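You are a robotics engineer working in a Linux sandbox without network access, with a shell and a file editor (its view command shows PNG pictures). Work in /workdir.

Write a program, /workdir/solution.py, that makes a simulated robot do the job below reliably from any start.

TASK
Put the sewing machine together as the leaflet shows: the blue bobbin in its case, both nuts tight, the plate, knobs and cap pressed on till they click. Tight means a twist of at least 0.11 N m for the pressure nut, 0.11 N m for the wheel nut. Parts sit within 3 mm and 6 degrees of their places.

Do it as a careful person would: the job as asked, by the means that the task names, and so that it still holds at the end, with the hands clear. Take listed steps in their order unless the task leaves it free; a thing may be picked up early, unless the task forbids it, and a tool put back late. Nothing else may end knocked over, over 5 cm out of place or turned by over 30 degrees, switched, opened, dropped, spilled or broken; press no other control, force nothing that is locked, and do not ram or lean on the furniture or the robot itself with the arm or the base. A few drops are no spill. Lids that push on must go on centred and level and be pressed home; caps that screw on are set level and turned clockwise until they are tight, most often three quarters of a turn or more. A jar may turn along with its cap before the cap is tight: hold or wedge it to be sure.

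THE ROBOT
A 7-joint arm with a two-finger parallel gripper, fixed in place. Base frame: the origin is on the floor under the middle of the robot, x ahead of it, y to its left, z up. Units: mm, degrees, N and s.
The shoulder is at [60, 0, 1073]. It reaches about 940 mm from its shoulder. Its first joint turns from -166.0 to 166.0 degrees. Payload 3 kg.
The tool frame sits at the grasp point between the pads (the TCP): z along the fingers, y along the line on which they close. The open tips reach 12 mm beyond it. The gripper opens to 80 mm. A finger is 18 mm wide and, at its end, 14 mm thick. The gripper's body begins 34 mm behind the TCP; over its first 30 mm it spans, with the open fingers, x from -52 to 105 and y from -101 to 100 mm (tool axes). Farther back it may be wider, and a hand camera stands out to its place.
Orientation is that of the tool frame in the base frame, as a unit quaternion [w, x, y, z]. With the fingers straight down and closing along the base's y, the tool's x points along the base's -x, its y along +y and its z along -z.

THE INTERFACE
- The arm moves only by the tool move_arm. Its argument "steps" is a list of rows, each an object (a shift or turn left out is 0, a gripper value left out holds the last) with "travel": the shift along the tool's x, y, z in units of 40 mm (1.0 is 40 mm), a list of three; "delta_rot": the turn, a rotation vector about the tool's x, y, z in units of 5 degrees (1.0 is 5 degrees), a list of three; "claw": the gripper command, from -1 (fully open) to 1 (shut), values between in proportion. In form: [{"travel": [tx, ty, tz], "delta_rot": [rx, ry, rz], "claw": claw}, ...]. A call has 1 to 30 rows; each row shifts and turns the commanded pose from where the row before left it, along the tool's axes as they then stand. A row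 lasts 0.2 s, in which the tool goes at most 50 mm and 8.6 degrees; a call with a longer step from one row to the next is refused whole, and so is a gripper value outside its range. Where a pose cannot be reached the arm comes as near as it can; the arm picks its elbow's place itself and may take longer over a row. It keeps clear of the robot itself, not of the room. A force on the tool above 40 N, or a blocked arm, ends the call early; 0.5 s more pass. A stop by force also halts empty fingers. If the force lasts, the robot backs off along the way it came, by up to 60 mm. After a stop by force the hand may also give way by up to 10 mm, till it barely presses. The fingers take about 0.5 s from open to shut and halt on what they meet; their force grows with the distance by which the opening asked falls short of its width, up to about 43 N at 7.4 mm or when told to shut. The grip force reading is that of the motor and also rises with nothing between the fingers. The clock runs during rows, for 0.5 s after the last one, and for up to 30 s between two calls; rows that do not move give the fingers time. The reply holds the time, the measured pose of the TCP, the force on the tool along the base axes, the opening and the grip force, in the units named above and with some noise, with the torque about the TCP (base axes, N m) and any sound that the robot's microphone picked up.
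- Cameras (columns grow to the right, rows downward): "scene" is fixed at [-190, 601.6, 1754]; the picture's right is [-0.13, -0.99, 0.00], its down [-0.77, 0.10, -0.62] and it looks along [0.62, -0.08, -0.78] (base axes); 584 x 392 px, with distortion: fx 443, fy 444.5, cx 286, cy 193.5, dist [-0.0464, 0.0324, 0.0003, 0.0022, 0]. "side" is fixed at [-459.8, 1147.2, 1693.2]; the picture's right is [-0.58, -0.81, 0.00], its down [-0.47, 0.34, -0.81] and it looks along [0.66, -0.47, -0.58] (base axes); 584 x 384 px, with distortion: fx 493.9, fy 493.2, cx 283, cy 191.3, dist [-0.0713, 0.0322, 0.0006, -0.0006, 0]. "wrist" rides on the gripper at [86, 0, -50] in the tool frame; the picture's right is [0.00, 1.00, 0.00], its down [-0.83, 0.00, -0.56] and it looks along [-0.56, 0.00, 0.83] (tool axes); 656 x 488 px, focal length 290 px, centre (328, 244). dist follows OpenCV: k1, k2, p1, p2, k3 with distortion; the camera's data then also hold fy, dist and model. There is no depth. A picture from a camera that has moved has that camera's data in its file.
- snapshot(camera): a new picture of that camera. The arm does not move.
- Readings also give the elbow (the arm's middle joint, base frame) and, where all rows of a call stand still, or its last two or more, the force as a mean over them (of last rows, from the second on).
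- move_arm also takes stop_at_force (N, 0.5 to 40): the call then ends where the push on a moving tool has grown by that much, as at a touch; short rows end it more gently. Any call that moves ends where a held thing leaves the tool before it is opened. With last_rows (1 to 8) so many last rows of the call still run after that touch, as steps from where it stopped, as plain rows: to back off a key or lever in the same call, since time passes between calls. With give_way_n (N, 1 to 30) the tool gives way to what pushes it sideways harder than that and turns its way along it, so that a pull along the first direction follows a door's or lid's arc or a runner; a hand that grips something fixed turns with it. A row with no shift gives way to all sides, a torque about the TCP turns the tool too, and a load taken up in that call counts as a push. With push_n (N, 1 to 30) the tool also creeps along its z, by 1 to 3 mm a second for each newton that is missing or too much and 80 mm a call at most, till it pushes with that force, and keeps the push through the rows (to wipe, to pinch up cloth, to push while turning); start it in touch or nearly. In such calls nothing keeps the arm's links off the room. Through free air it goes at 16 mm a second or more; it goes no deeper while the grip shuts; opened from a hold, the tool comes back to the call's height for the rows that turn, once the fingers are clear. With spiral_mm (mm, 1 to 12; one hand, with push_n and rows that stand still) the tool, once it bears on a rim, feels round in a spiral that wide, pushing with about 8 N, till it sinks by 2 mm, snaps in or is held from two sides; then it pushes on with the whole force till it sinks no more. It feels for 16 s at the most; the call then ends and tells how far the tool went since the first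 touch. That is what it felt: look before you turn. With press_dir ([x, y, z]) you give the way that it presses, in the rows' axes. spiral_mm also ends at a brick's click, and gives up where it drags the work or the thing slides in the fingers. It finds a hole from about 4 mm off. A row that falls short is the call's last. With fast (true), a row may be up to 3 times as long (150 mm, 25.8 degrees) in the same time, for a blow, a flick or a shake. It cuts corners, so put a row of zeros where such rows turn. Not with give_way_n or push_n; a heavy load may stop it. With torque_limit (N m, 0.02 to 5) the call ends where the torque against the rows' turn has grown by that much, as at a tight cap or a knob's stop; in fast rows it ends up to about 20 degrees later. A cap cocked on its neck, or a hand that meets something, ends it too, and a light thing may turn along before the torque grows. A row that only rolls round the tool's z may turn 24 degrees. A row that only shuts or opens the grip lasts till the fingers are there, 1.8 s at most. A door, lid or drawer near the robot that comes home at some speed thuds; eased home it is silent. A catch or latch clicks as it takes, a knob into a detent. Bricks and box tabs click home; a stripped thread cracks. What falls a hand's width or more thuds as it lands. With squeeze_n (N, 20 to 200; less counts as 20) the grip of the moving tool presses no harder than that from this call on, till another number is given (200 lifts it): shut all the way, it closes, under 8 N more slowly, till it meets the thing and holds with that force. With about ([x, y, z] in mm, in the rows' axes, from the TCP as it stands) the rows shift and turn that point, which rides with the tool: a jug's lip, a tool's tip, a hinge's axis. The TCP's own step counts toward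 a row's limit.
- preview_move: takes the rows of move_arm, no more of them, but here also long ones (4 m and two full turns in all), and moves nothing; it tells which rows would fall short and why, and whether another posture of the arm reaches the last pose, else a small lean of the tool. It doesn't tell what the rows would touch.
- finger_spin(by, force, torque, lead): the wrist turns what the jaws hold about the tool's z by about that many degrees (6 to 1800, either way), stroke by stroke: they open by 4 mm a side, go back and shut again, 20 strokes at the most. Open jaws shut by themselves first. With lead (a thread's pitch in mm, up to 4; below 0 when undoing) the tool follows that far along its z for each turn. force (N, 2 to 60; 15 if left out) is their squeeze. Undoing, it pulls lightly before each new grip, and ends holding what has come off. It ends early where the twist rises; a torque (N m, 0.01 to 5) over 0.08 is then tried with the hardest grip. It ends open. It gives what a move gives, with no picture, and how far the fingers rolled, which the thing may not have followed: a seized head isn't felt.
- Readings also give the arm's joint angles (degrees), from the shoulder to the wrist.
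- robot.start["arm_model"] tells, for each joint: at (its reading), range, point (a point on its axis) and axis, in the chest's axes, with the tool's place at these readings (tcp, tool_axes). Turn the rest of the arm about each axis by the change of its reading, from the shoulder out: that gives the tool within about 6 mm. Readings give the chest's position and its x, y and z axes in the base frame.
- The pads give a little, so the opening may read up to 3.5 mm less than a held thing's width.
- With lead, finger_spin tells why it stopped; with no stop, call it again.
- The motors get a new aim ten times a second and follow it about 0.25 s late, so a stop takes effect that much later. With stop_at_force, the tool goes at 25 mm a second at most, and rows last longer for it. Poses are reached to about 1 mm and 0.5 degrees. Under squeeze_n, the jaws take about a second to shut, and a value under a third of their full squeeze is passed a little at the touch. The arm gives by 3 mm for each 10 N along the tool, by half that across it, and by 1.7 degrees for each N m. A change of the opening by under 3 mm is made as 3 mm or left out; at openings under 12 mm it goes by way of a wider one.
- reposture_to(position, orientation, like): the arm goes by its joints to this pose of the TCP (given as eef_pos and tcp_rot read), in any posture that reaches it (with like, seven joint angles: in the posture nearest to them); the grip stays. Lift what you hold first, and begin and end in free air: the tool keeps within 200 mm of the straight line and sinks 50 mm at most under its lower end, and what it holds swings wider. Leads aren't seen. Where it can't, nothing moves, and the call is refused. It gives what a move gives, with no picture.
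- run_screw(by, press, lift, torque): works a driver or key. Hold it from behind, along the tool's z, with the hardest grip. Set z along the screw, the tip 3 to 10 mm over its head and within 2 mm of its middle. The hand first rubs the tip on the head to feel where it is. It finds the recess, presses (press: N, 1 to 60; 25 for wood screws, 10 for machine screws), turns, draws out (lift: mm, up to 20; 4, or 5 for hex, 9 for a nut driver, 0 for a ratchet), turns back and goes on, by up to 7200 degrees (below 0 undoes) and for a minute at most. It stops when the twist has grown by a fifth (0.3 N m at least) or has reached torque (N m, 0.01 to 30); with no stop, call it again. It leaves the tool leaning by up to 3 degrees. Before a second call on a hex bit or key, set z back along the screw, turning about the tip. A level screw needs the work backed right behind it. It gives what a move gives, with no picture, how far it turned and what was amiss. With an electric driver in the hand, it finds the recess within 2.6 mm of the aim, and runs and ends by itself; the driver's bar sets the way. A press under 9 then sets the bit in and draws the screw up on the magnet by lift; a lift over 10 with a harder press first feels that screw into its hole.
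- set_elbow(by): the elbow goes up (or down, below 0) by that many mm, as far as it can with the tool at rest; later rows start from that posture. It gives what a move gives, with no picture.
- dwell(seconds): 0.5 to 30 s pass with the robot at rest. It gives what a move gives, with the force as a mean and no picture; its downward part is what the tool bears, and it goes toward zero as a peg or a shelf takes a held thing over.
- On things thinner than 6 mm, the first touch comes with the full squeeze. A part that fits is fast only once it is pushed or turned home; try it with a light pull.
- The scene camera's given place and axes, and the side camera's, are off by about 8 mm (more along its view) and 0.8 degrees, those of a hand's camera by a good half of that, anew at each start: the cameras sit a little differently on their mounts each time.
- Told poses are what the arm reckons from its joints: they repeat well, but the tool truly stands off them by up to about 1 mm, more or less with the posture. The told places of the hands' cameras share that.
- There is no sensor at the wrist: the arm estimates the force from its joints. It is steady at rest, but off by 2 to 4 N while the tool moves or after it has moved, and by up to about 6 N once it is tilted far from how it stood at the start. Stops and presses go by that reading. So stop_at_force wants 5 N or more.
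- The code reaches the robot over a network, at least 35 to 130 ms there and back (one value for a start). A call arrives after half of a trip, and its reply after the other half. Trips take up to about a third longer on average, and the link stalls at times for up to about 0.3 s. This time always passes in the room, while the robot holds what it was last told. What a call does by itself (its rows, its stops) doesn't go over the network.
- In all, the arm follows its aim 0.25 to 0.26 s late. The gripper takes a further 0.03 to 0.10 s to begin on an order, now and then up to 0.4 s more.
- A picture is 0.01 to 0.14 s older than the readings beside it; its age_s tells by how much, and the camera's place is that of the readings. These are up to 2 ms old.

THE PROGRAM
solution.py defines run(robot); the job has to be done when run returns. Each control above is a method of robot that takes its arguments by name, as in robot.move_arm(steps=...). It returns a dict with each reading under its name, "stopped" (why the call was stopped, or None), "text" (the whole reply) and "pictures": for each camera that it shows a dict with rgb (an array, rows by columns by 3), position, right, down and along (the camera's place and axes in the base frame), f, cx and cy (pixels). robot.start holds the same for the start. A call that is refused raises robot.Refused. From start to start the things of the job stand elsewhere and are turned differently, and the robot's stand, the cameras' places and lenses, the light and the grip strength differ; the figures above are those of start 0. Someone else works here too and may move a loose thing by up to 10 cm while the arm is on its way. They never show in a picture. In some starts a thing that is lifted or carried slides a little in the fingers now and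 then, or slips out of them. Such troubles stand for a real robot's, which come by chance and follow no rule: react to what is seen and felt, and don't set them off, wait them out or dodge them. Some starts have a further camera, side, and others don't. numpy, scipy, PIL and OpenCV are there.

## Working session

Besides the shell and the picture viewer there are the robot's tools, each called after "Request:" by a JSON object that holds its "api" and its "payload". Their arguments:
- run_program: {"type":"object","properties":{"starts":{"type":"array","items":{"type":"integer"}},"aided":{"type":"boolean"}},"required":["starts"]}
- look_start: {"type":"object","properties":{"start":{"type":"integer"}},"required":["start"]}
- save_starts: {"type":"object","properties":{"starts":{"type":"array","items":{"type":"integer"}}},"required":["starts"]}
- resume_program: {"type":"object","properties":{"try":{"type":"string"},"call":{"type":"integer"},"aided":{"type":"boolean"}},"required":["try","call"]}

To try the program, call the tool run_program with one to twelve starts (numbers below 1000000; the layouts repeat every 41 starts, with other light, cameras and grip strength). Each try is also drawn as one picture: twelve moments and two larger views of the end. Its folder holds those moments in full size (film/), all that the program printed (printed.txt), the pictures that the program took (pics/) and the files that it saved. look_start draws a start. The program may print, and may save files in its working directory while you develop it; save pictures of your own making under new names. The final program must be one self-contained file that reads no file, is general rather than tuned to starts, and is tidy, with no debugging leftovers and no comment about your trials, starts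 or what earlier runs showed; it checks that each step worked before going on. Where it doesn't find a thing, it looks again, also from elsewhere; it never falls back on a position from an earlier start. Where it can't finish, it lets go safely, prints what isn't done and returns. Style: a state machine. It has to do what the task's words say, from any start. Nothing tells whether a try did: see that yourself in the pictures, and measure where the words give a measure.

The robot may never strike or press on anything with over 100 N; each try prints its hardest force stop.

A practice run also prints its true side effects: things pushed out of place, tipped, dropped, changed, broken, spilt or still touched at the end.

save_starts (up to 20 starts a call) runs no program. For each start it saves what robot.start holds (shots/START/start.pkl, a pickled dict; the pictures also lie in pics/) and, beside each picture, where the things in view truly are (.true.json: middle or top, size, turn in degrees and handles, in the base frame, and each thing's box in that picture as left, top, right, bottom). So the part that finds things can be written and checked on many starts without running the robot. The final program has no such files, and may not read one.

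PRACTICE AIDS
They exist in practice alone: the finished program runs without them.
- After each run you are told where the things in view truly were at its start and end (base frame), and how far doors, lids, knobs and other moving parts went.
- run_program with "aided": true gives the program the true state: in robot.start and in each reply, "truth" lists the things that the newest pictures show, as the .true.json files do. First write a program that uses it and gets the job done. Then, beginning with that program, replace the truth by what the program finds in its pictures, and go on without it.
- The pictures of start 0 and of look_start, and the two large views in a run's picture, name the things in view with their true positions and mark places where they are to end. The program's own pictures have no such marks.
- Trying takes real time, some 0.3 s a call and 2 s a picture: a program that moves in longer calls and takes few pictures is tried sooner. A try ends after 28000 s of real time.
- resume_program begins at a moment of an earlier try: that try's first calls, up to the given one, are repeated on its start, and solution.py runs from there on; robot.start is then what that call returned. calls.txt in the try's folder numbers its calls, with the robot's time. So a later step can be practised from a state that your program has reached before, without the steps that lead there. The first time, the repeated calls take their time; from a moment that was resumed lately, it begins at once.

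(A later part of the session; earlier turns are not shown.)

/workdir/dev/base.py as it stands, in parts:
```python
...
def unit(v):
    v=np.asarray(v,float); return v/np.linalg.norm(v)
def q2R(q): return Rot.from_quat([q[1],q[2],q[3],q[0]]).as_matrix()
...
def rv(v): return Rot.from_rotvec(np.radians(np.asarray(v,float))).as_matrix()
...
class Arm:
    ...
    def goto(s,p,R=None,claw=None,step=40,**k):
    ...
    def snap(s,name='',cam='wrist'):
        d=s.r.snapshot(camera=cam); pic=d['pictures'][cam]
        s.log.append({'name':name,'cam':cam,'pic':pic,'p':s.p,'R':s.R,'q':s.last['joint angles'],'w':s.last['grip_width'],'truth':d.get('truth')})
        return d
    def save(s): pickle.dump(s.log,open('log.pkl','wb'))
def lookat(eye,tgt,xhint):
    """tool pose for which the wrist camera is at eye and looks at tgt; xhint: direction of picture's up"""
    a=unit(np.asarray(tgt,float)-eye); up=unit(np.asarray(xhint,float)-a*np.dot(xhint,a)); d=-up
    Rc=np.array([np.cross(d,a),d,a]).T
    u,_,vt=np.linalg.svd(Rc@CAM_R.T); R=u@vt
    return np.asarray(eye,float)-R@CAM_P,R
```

Request:
{"api": "run_program", "payload": {"starts": [24], "aided": true}}

```text
start 24: the program ran to its end; ended at 15 s after 18 calls; force stops 0; side effects: none; picture: runs/005_start24/film.png
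truly, at the start (base frame, mm): bobbin case middle [119.0, 477.0, 738.0], turned -115.0 degrees; wound bobbin middle [275.0, 317.0, 736.0], turned 88.0 degrees; presser spring middle [296.0, 188.0, 740.0], turned 79.0 degrees; hand wheel middle [553.0, 122.0, 748.0], turned -140.0 degrees; thread reel middle [409.0, 96.0, 752.0], turned 155.0 degrees; empty bobbin middle [201.0, 654.0, 736.0], turned -79.0 degrees; cover plate middle [121.0, 624.0, 738.0], turned -159.0 degrees; pressure nut middle [320.0, 235.0, 737.0], turned 108.0 degrees; tension knob middle [257.0, 251.0, 740.0], turned -166.0 degrees; stitch knob middle [678.0, 308.0, 741.0], turned 118.0 degrees; wheel nut middle [569.0, -7.0, 738.0], turned 54.0 degrees; reel cap middle [675.0, 189.0, 737.0], turned -156.0 degrees; sewing machine middle [403.0, 410.0, 872.0], turned -45.0 degrees
truly, at the end (base frame, mm): bobbin case middle [119.0, 477.0, 738.0], turned -115.0 degrees; wound bobbin middle [275.0, 317.0, 736.0], turned 88.0 degrees; presser spring middle [296.0, 188.0, 740.0], turned 79.0 degrees; hand wheel middle [553.0, 122.0, 748.0], turned -140.0 degrees; thread reel middle [409.0, 96.0, 752.0], turned 155.0 degrees; empty bobbin middle [201.0, 654.0, 736.0], turned -79.0 degrees; cover plate middle [121.0, 624.0, 738.0], turned -159.0 degrees; pressure nut middle [320.0, 235.0, 737.0], turned 108.0 degrees; tension knob middle [257.0, 251.0, 740.0], turned -166.0 degrees; stitch knob middle [678.0, 308.0, 741.0], turned 118.0 degrees; wheel nut middle [569.0, -7.0, 738.0], turned 54.0 degrees; reel cap middle [675.0, 189.0, 737.0], turned -156.0 degrees; leaflet middle [367.0, 819.0, 863.0], turned -35.0 degrees
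time: 0.0
eef_pos: [223.7, 483.5, 1223.7]
tcp_rot: [0.0, 0.0, 1.0, 0.0]
ft_force: [0.0, 0.0, 0.0]
ft_torque: [0.0, 0.0, 0.0]
grip_width: 79.9
gripper_force: 0.1
joint angles: [70.3, -9.2, 1.0, 106.6, 0.1, 82.6, 71.2]
elbow: [69.0, 30.1, 1397.9]
chest position: [0.0, 0.0, 1073.0]
chest axes: [[1.0, 0.0, 0.0], [0.0, 1.0, 0.0], [0.0, 0.0, 1.0]]
goto [ 305.  714. 1224.] err 0.7 0.3 None [68.5, 27.3, 5.9, 64.1, -9.6, 69.9, 19.7] [-0.3, 1.2, 0.6] t 2.4
time: 2.4
eef_pos: [304.5, 713.6, 1224.3]
tcp_rot: [0.156, -0.457, 0.872, 0.079]
ft_force: [-0.3, 1.2, 0.6]
ft_torque: [-0.22, -0.06, -0.05]
grip_width: 79.9
gripper_force: 0.1
joint angles: [68.5, 27.3, 5.9, 64.1, -9.6, 69.9, 19.7]
elbow: [131.9, 206.0, 1316.1]
joints allow a turn about the tool's z of: [100.0, -240.0]
chest position: [-0.1, -0.1, 1073.0]
chest axes: [[1.0, 0.0, 0.0001], [0.0, 1.0, 0.0001], [-0.0001, -0.0001, 1.0]]
dict_keys(['stopped', 'text', 'time', 'eef_pos', 'tcp_rot', 'ft_force', 'ft_torque', 'grip_width', 'gripper_force', 'joint angles', 'elbow', "joints allow a turn about the tool's z of", 'chest position', 'chest axes', 'truth', 'pictures']) dict_keys([])
goto [ 305.  714. 1026.] err 1.1 0.4 None [68.8, 29.7, 3.7, 89.4, -10.5, 42.2, 23.2] [0.8, -0.3, -0.1] t 3.9
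taken dict_keys(['stopped', 'text', 'taken', 'truth', 'pictures'])
goto [ 280.  854. 1013.] err 22.5 0.3 None [75.3, 67.5, 3.9, 25.4, -11.3, 68.5, 22.9] [0.7, 0.6, -0.2] t 5.7
goto [ 371.  791. 1013.] err 1.2 0.1 None [68.4, 54.4, 2.2, 49.5, -7.8, 56.9, 17.1] [0.0, 1.0, -0.9] t 7.0
goto [ 461.  729. 1013.] err 0.6 0.1 None [59.5, 47.6, 3.3, 61.6, -5.7, 51.1, 8.7] [0.1, -0.9, -0.8] t 8.2
goto [440. 699. 931.] err 1.2 0.2 None [59.4, 43.9, 2.9, 80.3, -7.0, 35.9, 10.8] [1.1, 0.1, -1.8] t 9.5
goto [350. 761. 931.] err 1.1 0.3 None [68.5, 48.4, 1.7, 72.3, -9.5, 40.5, 20.5] [-0.3, -0.9, -0.9] t 10.7
goto [259. 824. 931.] err 0.7 0.3 None [76.9, 58.4, 1.2, 53.9, -10.9, 49.8, 27.9] [1.1, -0.8, -1.3] t 12.0
goto [ 305.  714. 1026.] err 0.9 0.3 None [69.6, 29.8, 2.6, 89.2, -9.8, 42.2, 22.5] [-0.2, -0.4, -0.7] t 13.6
goto [ 306.  714. 1226.] err 1.3 0.1 None [69.1, 27.1, 4.7, 64.2, -8.3, 69.7, 19.1] [0.6, -0.9, -1.8] t 15.2
```

```bash
cd /workdir; ls -R runs/005_start24; cat runs/005_start24/calls.txt | cut -c1-200| head -8; python3 -c "
import pickle
from PIL import Image
L=pickle.load(open('runs/005_start24/log.pkl','rb'))
Image.fromarray(L[0]['pic']['rgb']).rotate(180).resize((1640,1220),Image.LANCZOS).save('/tmp/a.png')
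print(L[0]['truth'])
"
```

```text
runs/005_start24:
calls.txt
film
film.png
log.pkl
pics
printed.txt
solution.py

runs/005_start24/film:
00_0s.png
01_0s.png
02_6s.png
03_6s.png
04_6s.png
05_6s.png
06_11s.png
07_11s.png
08_11s.png
09_11s.png
10_15s.png
11_15s.png

runs/005_start24/pics:
000_scene.json
000_scene.png
000_side.json
000_side.png
000_wrist.json
000_wrist.png
003_wrist.json
003_wrist.png
006_wrist.json
006_wrist.png
008_wrist.json
008_wrist.png
010_wrist.json
010_wrist.png
012_wrist.json
012_wrist.png
015_wrist.json
015_wrist.png
017_wrist.json
017_wrist.png
019_wrist.json
019_wrist.png
1 2.4 s move_arm
2 3.9 s move_arm
3 4.0 s snapshot
4 5.7 s move_arm
5 5.7 s snapshot
6 7.0 s move_arm
7 7.1 s snapshot
8 8.2 s move_arm
[{'name': 'bobbin case', 'centre': [119.0, 477.0, 738.0], 'size': [35.0, 35.0, 16.0], 'yaw': -115.0, 'tilt': 0, 'foot_top_z': [730.0, 746.0]}, {'name': 'wound bobbin', 'centre': [275.0, 317.0, 736.0], 'size': [21.0, 21.0, 12.0], 'yaw': 88.0, 'tilt': 0, 'foot_top_z': [730.0, 741.0]}, {'name': 'presser spring', 'centre': [296.0, 188.0, 740.0], 'size': [13.0, 13.0, 20.0], 'yaw': 79.0, 'tilt': 0, 'foot_top_z': [730.0, 750.0]}, {'name': 'hand wheel', 'centre': [553.0, 122.0, 748.0], 'size': [104.0, 104.0, 36.0], 'yaw': -140.0, 'tilt': 0, 'foot_top_z': [730.0, 766.0]}, {'name': 'thread reel', 'centre': [409.0, 96.0, 752.0], 'size': [31.0, 31.0, 44.0], 'yaw': 155.0, 'tilt': 0, 'foot_top_z': [730.0, 774.0]}, {'name': 'empty bobbin', 'centre': [201.0, 654.0, 736.0], 'size': [21.0, 21.0, 12.0], 'yaw': -79.0, 'tilt': 0, 'foot_top_z': [730.0, 741.0]}, {'name': 'cover plate', 'centre': [121.0, 624.0, 738.0], 'size': [60.0, 56.0, 16.0], 'yaw': -159.0, 'tilt': 0, 'foot_top_z': [730.0, 746.0]}, {'name': 'pressure nut', 'centre': [320.0, 235.0, 737.0], 'size':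 [23.0, 23.0, 14.0], 'yaw': 108.0, 'tilt': 0, 'foot_top_z': [730.0, 744.0]}, {'name': 'tension knob', 'centre': [257.0, 251.0, 740.0], 'size': [28.0, 28.0, 20.0], 'yaw': -166.0, 'tilt': 0, 'foot_top_z': [730.0, 750.0]}, {'name': 'stitch knob', 'centre': [678.0, 308.0, 741.0], 'size': [38.0, 38.0, 22.0], 'yaw': 118.0, 'tilt': 0, 'foot_top_z': [730.0, 752.0]}, {'name': 'wheel nut', 'centre': [569.0, -7.0, 738.0], 'size': [32.0, 32.0, 17.0], 'yaw': 54.0, 'tilt': 0, 'foot_top_z': [730.0, 747.0]}, {'name': 'reel cap', 'centre': [675.0, 189.0, 737.0], 'size': [26.0, 26.0, 15.0], 'yaw': -156.0, 'tilt': 0, 'foot_top_z': [730.0, 745.0]}, {'name': 'leaflet', 'centre': [367.0, 819.0, 863.0], 'size': [420.0, 193.0, 265.0], 'yaw': -35.0, 'tilt': 0, 'foot_top_z': [730.0, 995.0]}, {'name': 'sewing machine', 'centre': [403.0, 410.0, 872.0], 'size': [410.0, 200.0, 284.0], 'yaw': -45.0, 'tilt': 0, 'foot_top_z': [730.0, 1014.0]}]
```

View /tmp/a.png

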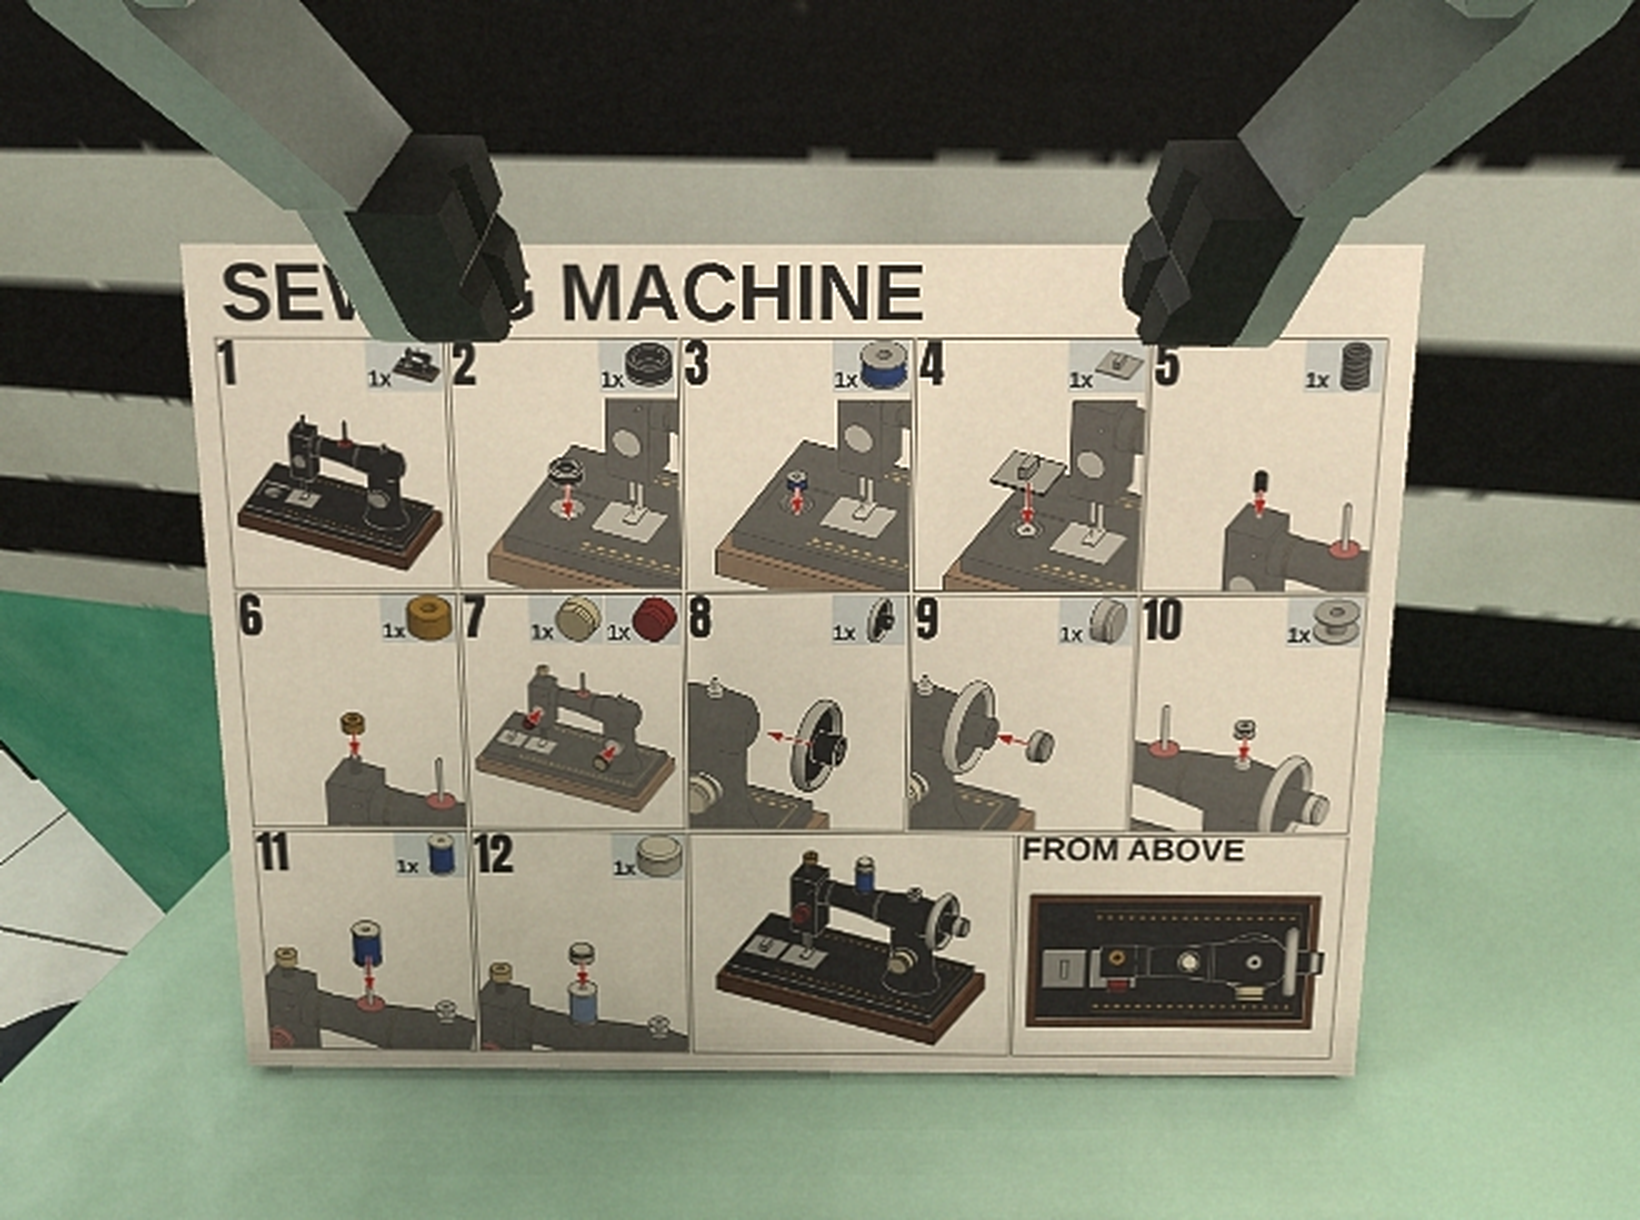

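```bash
cd /workdir; python3 -c "
import pickle
from PIL import Image
L=pickle.load(open('runs/005_start24/log.pkl','rb'))
M=Image.new('RGB',(1640,1900))
M.paste(Image.fromarray(L[2]['pic']['rgb']).rotate(180).crop((0,108,656,488)).resize((1640,950),Image.LANCZOS),(0,0))
M.paste(Image.fromarray(L[4]['pic']['rgb']).rotate(180).crop((0,108,656,488)).resize((1640,950),Image.LANCZOS),(0,950))
M.save('/tmp/a.png')
"
```

```text
(no output)
```

View /tmp/a.png

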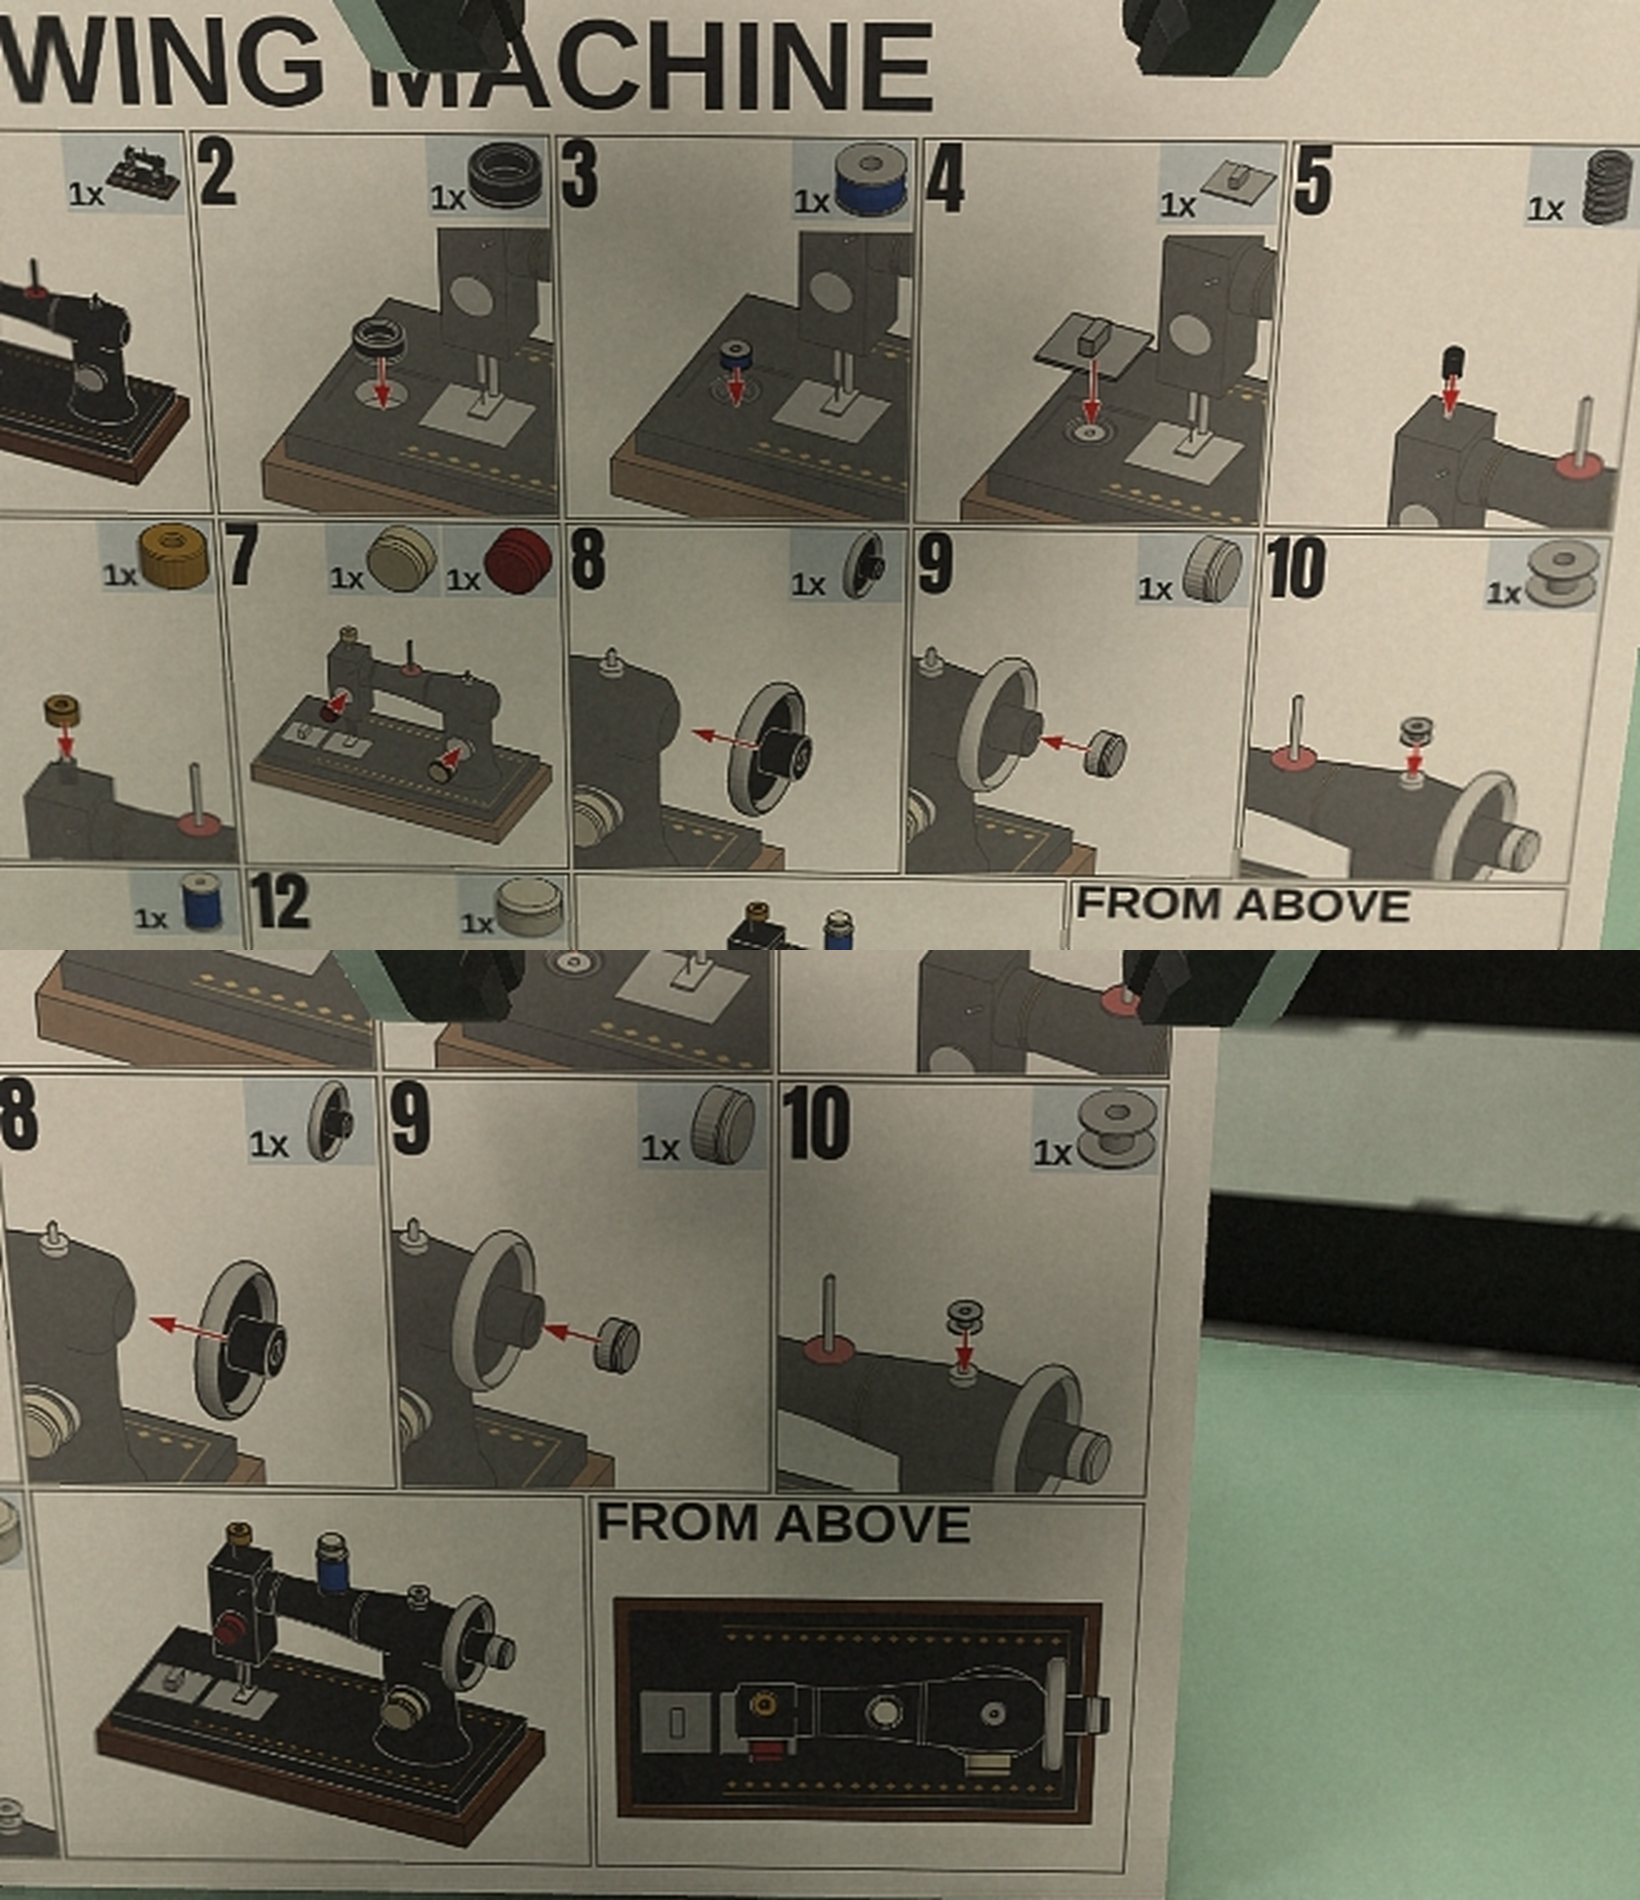

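```bash
cd /workdir; cat > dev/kin.py <<'EOF'
class Kin:
    """Forward and inverse kinematics from the arm model."""
    def __init__(s,start):
        m=start['arm_model']; c=np.array(start['chest position'])
        s.q0=np.array(m['at']); s.lim=np.array(m['range']); s.pt=np.array(m['point'])+c
        s.ax=np.array([unit(a) for a in m['axis']]); s.tcp=np.array(m['tcp'])+c
        u,_,vt=np.linalg.svd(np.array(m['tool_axes']).T); s.Rt=u@vt
        s.K=np.array([[[0,-a[2],a[1]],[a[2],0,-a[0]],[-a[1],a[0],0]] for a in s.ax]); s.K2=s.K@s.K
    def fk(s,q):
        d=np.radians(np.asarray(q)-s.q0)
        Rs=np.eye(3)+np.sin(d)[:,None,None]*s.K+(1-np.cos(d))[:,None,None]*s.K2
        R=np.eye(3); t=np.zeros(3); P=np.empty((7,3)); A=np.empty((7,3))
        for i in range(7):
            P[i]=R@s.pt[i]+t; A[i]=R@s.ax[i]
            R=R@Rs[i]; t=P[i]-R@s.pt[i]
        return R@s.tcp+t,R@s.Rt,P,A
    def ik(s,p,R,q,margin=3,iters=80):
        q=np.array(q,float)
        for _ in range(iters):
            pp,RR,P,A=s.fk(q)
            e=np.r_[p-pp,200*cv2.Rodrigues(R@RR.T)[0].ravel()]
            if np.abs(e).max()<0.1: return q
            J=np.r_[np.cross(A,pp-P).T,200*A.T]
            e*=min(1,100/np.linalg.norm(e))
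            dq=np.degrees(J.T@np.linalg.solve(J@J.T+100*np.eye(6),e))
            free=~(((q<=s.lim[:,0]+margin)&(dq<0))|((q>=s.lim[:,1]-margin)&(dq>0)))
            if not free.all():
                J=J*free; dq=np.degrees(J.T@np.linalg.solve(J@J.T+100*np.eye(6),e))
            q=np.clip(q+dq,s.lim[:,0]+margin,s.lim[:,1]-margin)
        return None
EOF
cat > /tmp/t.py <<'EOF'
exec(open('dev/base.py').read()); exec(open('dev/kin.py').read())
st=pickle.load(open('shots/24/start.pkl','rb')); K=Kin(st)
L=pickle.load(open('runs/005_start24/log.pkl','rb'))
for l in L:
    p,R,P,A=K.fk(l['q']); c=l['pic']
    Rc=np.array([c['right'],c['down'],c['along']]).T
    print(np.round(p-l['p'],1),np.degrees(Rot.from_matrix(R.T@l['R']).magnitude()).round(2), np.round(l['R'].T@(c['position']-l['p']),2), np.round(l['R'].T@Rc,4).T.tolist(),c['age_s'],c['f'])
np.set_printoptions(suppress=True,precision=2)
p,R,P,A=K.fk([0]*7); print(p,R,P,A,sep='\n')
for s in range(0,44,4):
    st=pickle.load(open(f'shots/{s}/start.pkl','rb')); c=st['pictures']['wrist']; R=q2R(st['tcp_rot'])
    Rc=np.array([c['right'],c['down'],c['along']]).T
    print(s,np.round(R.T@(c['position']-st['eef_pos']),2), np.round(R.T@Rc,4).T.tolist(),c['f'],c['cx'],c['cy'])
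EOF
python3 /tmp/t.py
```

```text
[ 0.3 -0.3 -0.2] 0.1 [ 86.73  -0.9  -50.52] [[-0.0007, 1.0, -0.0017], [-0.8275, -0.0014, -0.5616], [-0.5615, 0.001, 0.8274]] 0.052 290.1
[-0.1  0.   0.6] 0.08 [ 86.5   -0.89 -51.24] [[-0.0009, 1.0, -0.0017], [-0.8265, -0.0017, -0.563], [-0.5631, 0.0009, 0.8264]] 0.033 290.1
[-1.   0.2 -0.6] 0.07 [ 86.65  -0.86 -50.98] [[-0.0023, 0.9999, 0.0005], [-0.8271, -0.0016, -0.5621], [-0.562, -0.0017, 0.8271]] 0.042 290.1
[-0.3 -0.2 -1. ] 0.2 [ 86.55  -1.4  -51.23] [[-0.003, 1.0, -0.001], [-0.8272, -0.0031, -0.5619], [-0.562, -0.0008, 0.8271]] 0.028 290.1
[-0.3  0.1  0.3] 0.05 [ 86.93  -0.46 -50.93] [[-0.0019, 1.0, -0.0004], [-0.8276, -0.0018, -0.5614], [-0.5613, -0.0007, 0.8276]] 0.028 290.1
[ 0.2 -0.4 -0.7] 0.15 [ 86.89  -0.13 -50.56] [[-0.0007, 1.0, -0.0026], [-0.8264, -0.0021, -0.563], [-0.563, 0.0018, 0.8264]] 0.047 290.1
[-0.4 -0.  -0.9] 0.07 [ 86.89  -0.2  -50.6 ] [[0.0003, 1.0, -0.0026], [-0.8269, -0.0013, -0.5623], [-0.5623, 0.0024, 0.8269]] 0.023 290.1
[ 0.2  0.  -0.1] 0.06 [ 86.8   -0.69 -50.96] [[-0.0008, 1.0, -0.0015], [-0.8265, -0.0015, -0.5628], [-0.5628, 0.0009, 0.8266]] 0.036 290.1
[ -27.99   -0.   1979.95]
[[ 1. -0.  0.]
 [ 0.  1.  0.]
 [-0. -0.  1.]]
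[[  60.      0.   1073.  ]
 [  60.      0.   1073.  ]
 [  60.03    0.04 1388.96]
 [ 142.53    0.06 1388.97]
 [  60.05   -0.04 1772.94]
 [  60.05   -0.04 1772.94]
 [ -27.94   -0.02 1879.95]]
[[ 0.  0.  1.]
 [-0.  1.  0.]
 [ 0.  0.  1.]
 [-0.  1. -0.]
 [ 0. -0.  1.]
 [-0.  1.  0.]
 [ 0.  0.  1.]]
0 [ 87.    0.  -50.6] [[0.0004, 1.0, -0.0013], [-0.8275, -0.0004, -0.5615], [-0.5615, 0.0013, 0.8275]] 290.1 328.0 244.0
4 [ 85.7    0.67 -51.  ] [[-0.0025, 1.0, 0.0011], [-0.8268, -0.0015, -0.5625], [-0.5625, -0.0023, 0.8268]] 290.1 328.0 244.0
8 [ 86.21   0.95 -50.89] [[-0.0007, 1.0, 0.0007], [-0.8263, -0.0002, -0.5631], [-0.5631, -0.0009, 0.8263]] 290.1 328.0 244.0
12 [ 85.6  -0.8 -51. ] [[0.0016, 1.0, 0.0001], [-0.8271, 0.0014, -0.5622], [-0.5622, 0.0008, 0.8271]] 290.1 328.0 244.0
16 [ 86.1    0.83 -50.7 ] [[0.002, 1.0, -0.0004], [-0.8278, 0.0015, -0.5611], [-0.5611, 0.0014, 0.8278]] 290.1 328.0 244.0
20 [ 85.    -0.36 -51.  ] [[-0.0009, 1.0, -0.0001], [-0.8265, -0.0009, -0.563], [-0.563, -0.0004, 0.8265]] 290.1 328.0 244.0
24 [ 86.2  -1.  -50.9] [[-0.0006, 1.0, -0.0013], [-0.8273, -0.0012, -0.5619], [-0.5619, 0.0008, 0.8273]] 290.1 328.0 244.0
28 [ 86.8    0.7  -50.63] [[0.0009, 1.0, -0.0004], [-0.8264, 0.0005, -0.5631], [-0.5631, 0.0008, 0.8265]] 290.1 328.0 244.0
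32 [ 86.1    0.67 -50.53] [[0.0008, 1.0, 0.0006], [-0.8258, 0.001, -0.564], [-0.564, -0.0001, 0.8258]] 290.1 328.0 244.0
36 [ 86.1   0.9 -50.7] [[-0.0014, 1.0, -0.001], [-0.8269, -0.0018, -0.5625], [-0.5625, 0.0001, 0.8269]] 290.1 328.0 244.0
40 [ 86.3   -0.63 -50.57] [[-0.0009, 1.0, 0.0016], [-0.8272, 0.0002, -0.5618], [-0.5618, -0.0018, 0.8272]] 290.1 328.0 244.0
```

View /workdir/runs/005_start24/film.png

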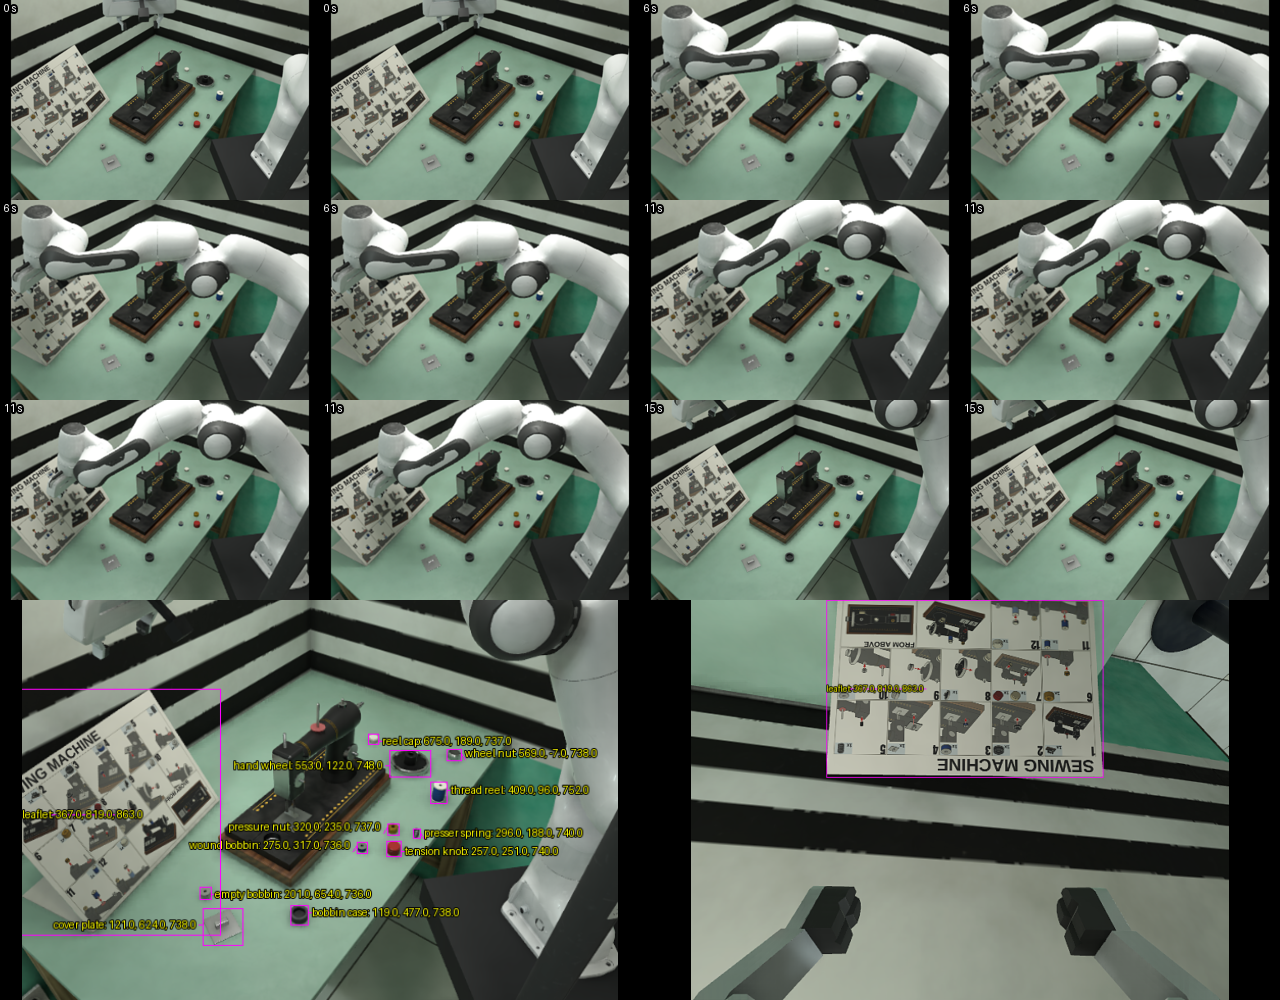

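```bash
cd /workdir; cat > dev/col.py <<'EOF'
def arm_spheres():
    S=[]  # link (number of joints before it), centre at zero readings relative to the shoulder, radius
    for z in (100,170,240): S.append((3,0,0,z,60))
    for y in (-55,0,55): S.append((3,82.5,y,316,60))
    for z in (390,440,490): S.append((5,0,0,z,60))
    S+= [(5,0,25,540,52),(5,0,60,580,45),(5,0,80,620,40),(5,0,85,660,42),(5,0,70,700,58)]
    S+= [(6,0,0,700,56),(6,-45,0,700,52),(6,-88,0,680,52),(6,-88,0,730,50)]
    T=[(0,0,-135,47),(0,0,-112,47),(0,60,-125,26),(0,-60,-125,26),(86,0,-55,24),(68,0,-78,14),(50,0,-98,14)]
    for y in (-78,-52,-26,0,26,52,78): T+=[(0,y,-59,27),(0,y,-80,33)]
    S+=[(7,x-88,y,z+907,r) for x,y,z,r in T]
    return np.array(S,float)
SPH=arm_spheres()
def link_frames(K,q):
    d=np.radians(np.asarray(q)-K.q0)
    Rs=np.eye(3)+np.sin(d)[:,None,None]*K.K+(1-np.cos(d))[:,None,None]*K.K2
    R=np.eye(3); t=np.zeros(3); RR=[R];TT=[t]
    for i in range(7):
        P=R@K.pt[i]+t; R=R@Rs[i]; t=P-R@K.pt[i]; RR.append(R);TT.append(t)
    return np.array(RR),np.array(TT)
def spheres(K,q):
    li=SPH[:,0].astype(int)
    if not hasattr(K,'loc'):
        R,T=link_frames(K,[0]*7); K.loc=np.einsum('nji,nj->ni',R[li],SPH[:,1:4]+K.pt[0]-T[li])
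    R,T=link_frames(K,q); C=np.einsum('nij,nj->ni',R[li],K.loc)+T[li]
    p,Rt,_,_=K.fk(q)
    F=np.array([[0,s*y,z] for s in(-1,1) for y,z in ((47,2),(49,-12),(55,-26))])@Rt.T+p
    return np.r_[C,F],np.r_[SPH[:,4],[11]*6]
BOXES=np.array([[-600,660,-275,460,-50,0],[-205,205,-100,100,0,50],[-110,-45,-45,32,0,290],[-50,165,-40,40,150,290],[75,175,-62,50,0,260],[160,225,-8,8,190,235],[-545,-90,130,400,0,270],[640,900,-900,900,0,2000],[-900,900,450,900,0,2000]],float)
def clearance(K,q,c,Rm):
    C,r=spheres(K,q); C=(C-c)@Rm
    d=np.maximum(np.maximum(BOXES[None,:,0::2]-C[:,None],C[:,None]-BOXES[None,:,1::2]),0)
    return (np.linalg.norm(d,axis=2)-r[:,None]).min()
def path_ok(K,q,p,R,c,Rm):
    p0,R0,_,_=K.fk(q); w=Rot.from_matrix(R0.T@R).as_rotvec(degrees=True)
    n=int(max(1,np.linalg.norm(p-p0)/30,np.linalg.norm(w)/8)); cl=1e9
    for i in range(1,n+1):
        q=K.ik(p0+(p-p0)*i/n,R0@rv(w*i/n),q)
        if q is None: return None,-1
        cl=min(cl,clearance(K,q,c,Rm))
    return q,cl
EOF
cat > dev/e2.py <<'EOF'
Rm=rv([0,0,-45]); c=np.array([403,410,730.])
W=lambda p:c+Rm@np.array(p,float); D=lambda p:Rm@np.array(p,float)
def view(t,az,el,d):
    """camera sits at azimuth az (machine frame, -90 = front) and elevation el"""
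    a,e=np.radians([az,el]); h=np.array([np.cos(a),np.sin(a),0]); n=h*np.cos(e)+[0,0,np.sin(e)]
    up=h*np.sin(e)-[0,0,np.cos(e)]
    return lookat(W(t)+D(n)*d,W(t),D(up))
VIEWS=[('over',(0,0,50),-90,75,520),('over',(0,0,50),-150,60,480),('over',(0,0,50),-20,60,480),('over',(0,0,50),-90,45,480),
 ('over',(0,0,50),-180,75,500),('over',(0,0,50),0,75,500),
 ('well',(-150,0,45),-180,60,170),('well',(-150,0,45),-140,55,180),('well',(-150,0,45),-100,55,260),('well',(-150,0,45),-210,55,190),
 ('head',(-75,-30,130),-130,35,230),('head',(-75,-30,130),-90,30,220),('head',(-60,-30,130),-50,35,230),
 ('col',(120,-40,100),-130,35,230),('col',(120,-40,100),-90,30,220),('col',(120,-40,100),-50,35,230),
 ('shaft',(190,0,215),-90,35,170),('shaft',(190,0,215),-40,35,170),('shaft',(190,0,215),0,40,170),('shaft',(190,0,215),-90,65,190),
 ('wind',(110,0,255),-90,35,170),('wind',(110,0,255),-20,45,170),('wind',(110,0,255),-160,55,200),
 ('reel',(20,0,265),-90,35,180),('reel',(20,0,265),-20,50,190),('reel',(20,0,265),-160,50,190),
 ('pres',(-78,0,265),-90,35,170),('pres',(-78,0,265),-180,45,170),('pres',(-78,0,265),-20,55,200)]
def plan(K,q,p,R):
    q1,cl=path_ok(K,q,p,R,c,Rm)
    if cl>12: return [(p,R)],q1,cl
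    p0,R0,_,_=K.fk(q)
    for h in (1000,1100,1180):
        way=[(np.r_[p0[:2],max(h,p0[2])],R0),(np.r_[p[:2],max(h,p[2])],R),(p,R)]; q1=q; cl=1e9
        for a,b in way:
            q1,x=path_ok(K,q1,a,b,c,Rm); cl=min(cl,x)
            if q1 is None: break
        if cl>12: return way,q1,cl
    return None,q,cl
def run(robot):
    A=Arm(robot); K=Kin(robot.start)
    for k,(n,*v) in enumerate(VIEWS):
        p,R=view(*v); way,q,cl=plan(K,np.array(A.last['joint angles']),p,R)
        if way is None: print('skip',n,v); continue
        for a,b in way: A.goto(a,b)
        if k<2:
            for j in range(2):
                A.snap(n+'_early'); A.last=robot.dwell(seconds=0.5)
        else: A.last=robot.dwell(seconds=0.5)
        A.snap(n)
    A.goto(A.p+[0,0,100])
    A.save()
if __name__=='__test__':
    K=Kin(pickle.load(open('shots/24/start.pkl','rb'))); q=K.q0
    for n,*v in VIEWS:
        p,R=view(*v); way,q,cl=plan(K,q,p,R); print(n,v,way and len(way),np.round(q),round(cl))
EOF
cat dev/base.py dev/kin.py dev/col.py dev/e2.py > solution.py; python3 -c "
__name__='__test__'
exec(open('solution.py').read())"
```

```text
over [(0, 0, 50), -90, 75, 520] 1 [ 64.  -4. -14. 101.   1. 102.   6.] 176
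over [(0, 0, 50), -150, 60, 480] 1 [ 67. -12.  -1. 122.   4.  71.  79.] 117
over [(0, 0, 50), -20, 60, 480] 1 [ 67. -14. -30. 122. -12.  72. -73.] 107
over [(0, 0, 50), -90, 45, 480] 1 [ 56. -58.  -0. 166.  -3.  62.  12.] 98
over [(0, 0, 50), -180, 75, 500] 1 [ 43.  -5.   7. 109.  20.  75.  90.] 118
over [(0, 0, 50), 0, 75, 500] 1 [ 41.  -5.   9. 108. -19.  79. -82.] 155
well [(-150, 0, 45), -180, 60, 170] None [ 41.  -5.   9. 108. -19.  79. -82.] -14
well [(-150, 0, 45), -140, 55, 180] None [ 41.  -5.   9. 108. -19.  79. -82.] -12
well [(-150, 0, 45), -100, 55, 260] None [ 41.  -5.   9. 108. -19.  79. -82.] -6
well [(-150, 0, 45), -210, 55, 190] None [ 41.  -5.   9. 108. -19.  79. -82.] 9
head [(-75, -30, 130), -130, 35, 230] 1 [ 35. -10.  37. 146. -23.  36.  85.] 15
head [(-75, -30, 130), -90, 30, 220] 1 [ 45. -17.  15. 164. -20.   7.  35.] 50
head [(-60, -30, 130), -50, 35, 230] None [ 45. -17.  15. 164. -20.   7.  35.] 0
col [(120, -40, 100), -130, 35, 230] None [ 45. -17.  15. 164. -20.   7.  35.] 8
col [(120, -40, 100), -90, 30, 220] 1 [ 59. -14. -31. 169. -16.  -1.  -2.] 53
col [(120, -40, 100), -50, 35, 230] 1 [ 93. -27. -75. 154. -16.  26. -53.] 29
shaft [(190, 0, 215), -90, 35, 170] None [ 93. -27. -75. 154. -16.  26. -53.] -6
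shaft [(190, 0, 215), -40, 35, 170] 1 [110. -28. -85. 130. -12.  46. -63.] 13
shaft [(190, 0, 215), 0, 40, 170] 1 [130. -36. -97. 114. -22.  67. -93.] 27
shaft [(190, 0, 215), -90, 65, 190] 1 [ 148.  -14. -114.  112.  -15.   73.   -4.] 15
wind [(110, 0, 255), -90, 35, 170] 1 [ 160.   30. -124.  142.   43.   41.  -38.] 25
wind [(110, 0, 255), -20, 45, 170] 1 [ 161.    6. -129.  123.   17.   61.  -92.] 34
wind [(110, 0, 255), -160, 55, 200] 1 [ 140.   24. -106.  120.   24.   69.   48.] 40
reel [(20, 0, 265), -90, 35, 180] 1 [ 161.   45. -118.  141.   54.   52.  -34.] 50
reel [(20, 0, 265), -20, 50, 190] 1 [ 153.   17. -115.  122.   23.   66.  -87.] 52
reel [(20, 0, 265), -160, 50, 190] 1 [ 138.   53. -106.  118.   47.   81.   42.] 67
pres [(-78, 0, 265), -90, 35, 170] 1 [ 161.   55. -110.  137.   61.   58.  -26.] 44
pres [(-78, 0, 265), -180, 45, 170] 1 [ 137.   67. -104.  109.   54.   91.   69.] 44
pres [(-78, 0, 265), -20, 55, 200] 1 [ 149.   28. -104.  117.   29.   72.  -81.] 51
```

```bash
cd /workdir; python3 - <<'EOF'
s=open('dev/kin.py').read()
s=s.replace("""        for _ in range(iters):
            pp,RR,P,A=s.fk(q)""","""        for it in range(iters):
            pp,RR,P,A=s.fk(q)""").replace("if np.abs(e).max()<0.1: return q","if np.abs(e).max()<0.1 and it>2: return q").replace("""            free=~""","""            if it<2:
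                n=np.linalg.svd(J)[2][-1]; dq+=n*np.clip(-0.3*n[2]*q[2],-3,3)
            free=~""")
open('dev/kin.py','w').write(s)
s=open('dev/e2.py').read()
s=s.replace("('well',(-150,0,45),-180,60,170),('well',(-150,0,45),-140,55,180),('well',(-150,0,45),-100,55,260),('well',(-150,0,45),-210,55,190),",
"('well',(-175,0,45),-180,56,160),('well',(-190,-15,45),-150,50,190),('well',(-170,-20,45),-110,40,260),('well',(-190,15,45),-205,50,190),")
s=s.replace("('head',(-60,-30,130),-50,35,230)","('head',(-60,-40,130),-60,30,250)").replace("('col',(120,-40,100),-130,35,230)","('col',(120,-45,100),-125,33,250)").replace("('shaft',(190,0,215),-90,35,170)","('shaft',(200,0,215),-90,35,200)")
open('dev/e2.py','w').write(s)
EOF
cat dev/base.py dev/kin.py dev/col.py dev/e2.py > solution.py; python3 -c "
__name__='__test__'
exec(open('solution.py').read())"
```

```text
over [(0, 0, 50), -90, 75, 520] 1 [ 56.  -4.  -6. 101.   1. 102.   5.] 176
over [(0, 0, 50), -150, 60, 480] 1 [ 60. -12.   5. 122.   5.  71.  78.] 117
over [(0, 0, 50), -20, 60, 480] 1 [ 41. -12.  -6. 122.  -6.  71. -78.] 107
over [(0, 0, 50), -90, 45, 480] 1 [ 43. -59.  12. 165.  10.  63.   1.] 98
over [(0, 0, 50), -180, 75, 500] 1 [ 48.  -5.   3. 109.  20.  75.  90.] 118
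over [(0, 0, 50), 0, 75, 500] 1 [ 50.  -5.  -0. 108. -19.  79. -81.] 155
well [(-175, 0, 45), -180, 56, 160] None [ 50.  -5.  -0. 108. -19.  79. -81.] 10
well [(-190, -15, 45), -150, 50, 190] 3 [ 74.  19.  -0. 124. -10.  37.  96.] 14
well [(-170, -20, 45), -110, 40, 260] 1 [ 77.   2.   1. 145. -29.  26.  77.] 63
well [(-190, 15, 45), -205, 50, 190] None [ 77.   2.   1. 145. -29.  26.  77.] -5
head [(-75, -30, 130), -130, 35, 230] 1 [ 73.  -8.  -1. 145. -32.  38.  91.] 51
head [(-75, -30, 130), -90, 30, 220] 1 [ 65. -16.  -8. 162. -42.  11.  51.] 50
head [(-60, -40, 130), -60, 30, 250] 1 [ 81. -30. -39. 169. -20.  14. -15.] 48
col [(120, -45, 100), -125, 33, 250] 1 [ 28. -21.  17. 166. -25.  17.  58.] 42
col [(120, -40, 100), -90, 30, 220] 1 [ 60. -14. -33. 169. -19.  -1.  -0.] 54
col [(120, -40, 100), -50, 35, 230] 1 [ 86. -20. -65. 154.   2.  25. -66.] 29
shaft [(200, 0, 215), -90, 35, 200] 1 [ 46. -16. -20. 147.   3.  29. -22.] 22
shaft [(190, 0, 215), -40, 35, 170] 1 [ 32.  -1. -11. 129.  26.  49. -91.] 17
shaft [(190, 0, 215), 0, 40, 170] 1 [  24.    8.   -2.  114.   16.   65. -121.] 27
shaft [(190, 0, 215), -90, 65, 190] 1 [ 31.   6.  -0. 112.  -2.  71. -13.] 15
wind [(110, 0, 255), -90, 35, 170] 1 [ 35. -17.   2. 145.   6.  32. -12.] 25
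wind [(110, 0, 255), -20, 45, 170] 1 [ 36.  -4.  -3. 123.  12.  60. -89.] 34
wind [(110, 0, 255), -160, 55, 200] 1 [ 39.  -5.   2. 121.  -1.  64.  66.] 40
reel [(20, 0, 265), -90, 35, 180] 1 [ 51. -21.  -3. 146.  -4.  34.   6.] 50
reel [(20, 0, 265), -20, 50, 190] 1 [ 48.  -7.  -5. 122.   6.  62. -74.] 52
reel [(20, 0, 265), -160, 50, 190] 1 [ 50.  -6.   3. 121.  -6.  63.  81.] 67
pres [(-78, 0, 265), -90, 35, 170] 1 [ 62. -16.  -2. 142. -10.  34.  23.] 44
pres [(-78, 0, 265), -180, 45, 170] 1 [ 63.   3.   1. 113. -11.  68. 114.] 44
pres [(-78, 0, 265), -20, 55, 200] 1 [ 57.  -4.  -2. 118.   1.  66. -60.] 51<string>:74: RuntimeWarning: divide by zero encountered in scalar divide
```

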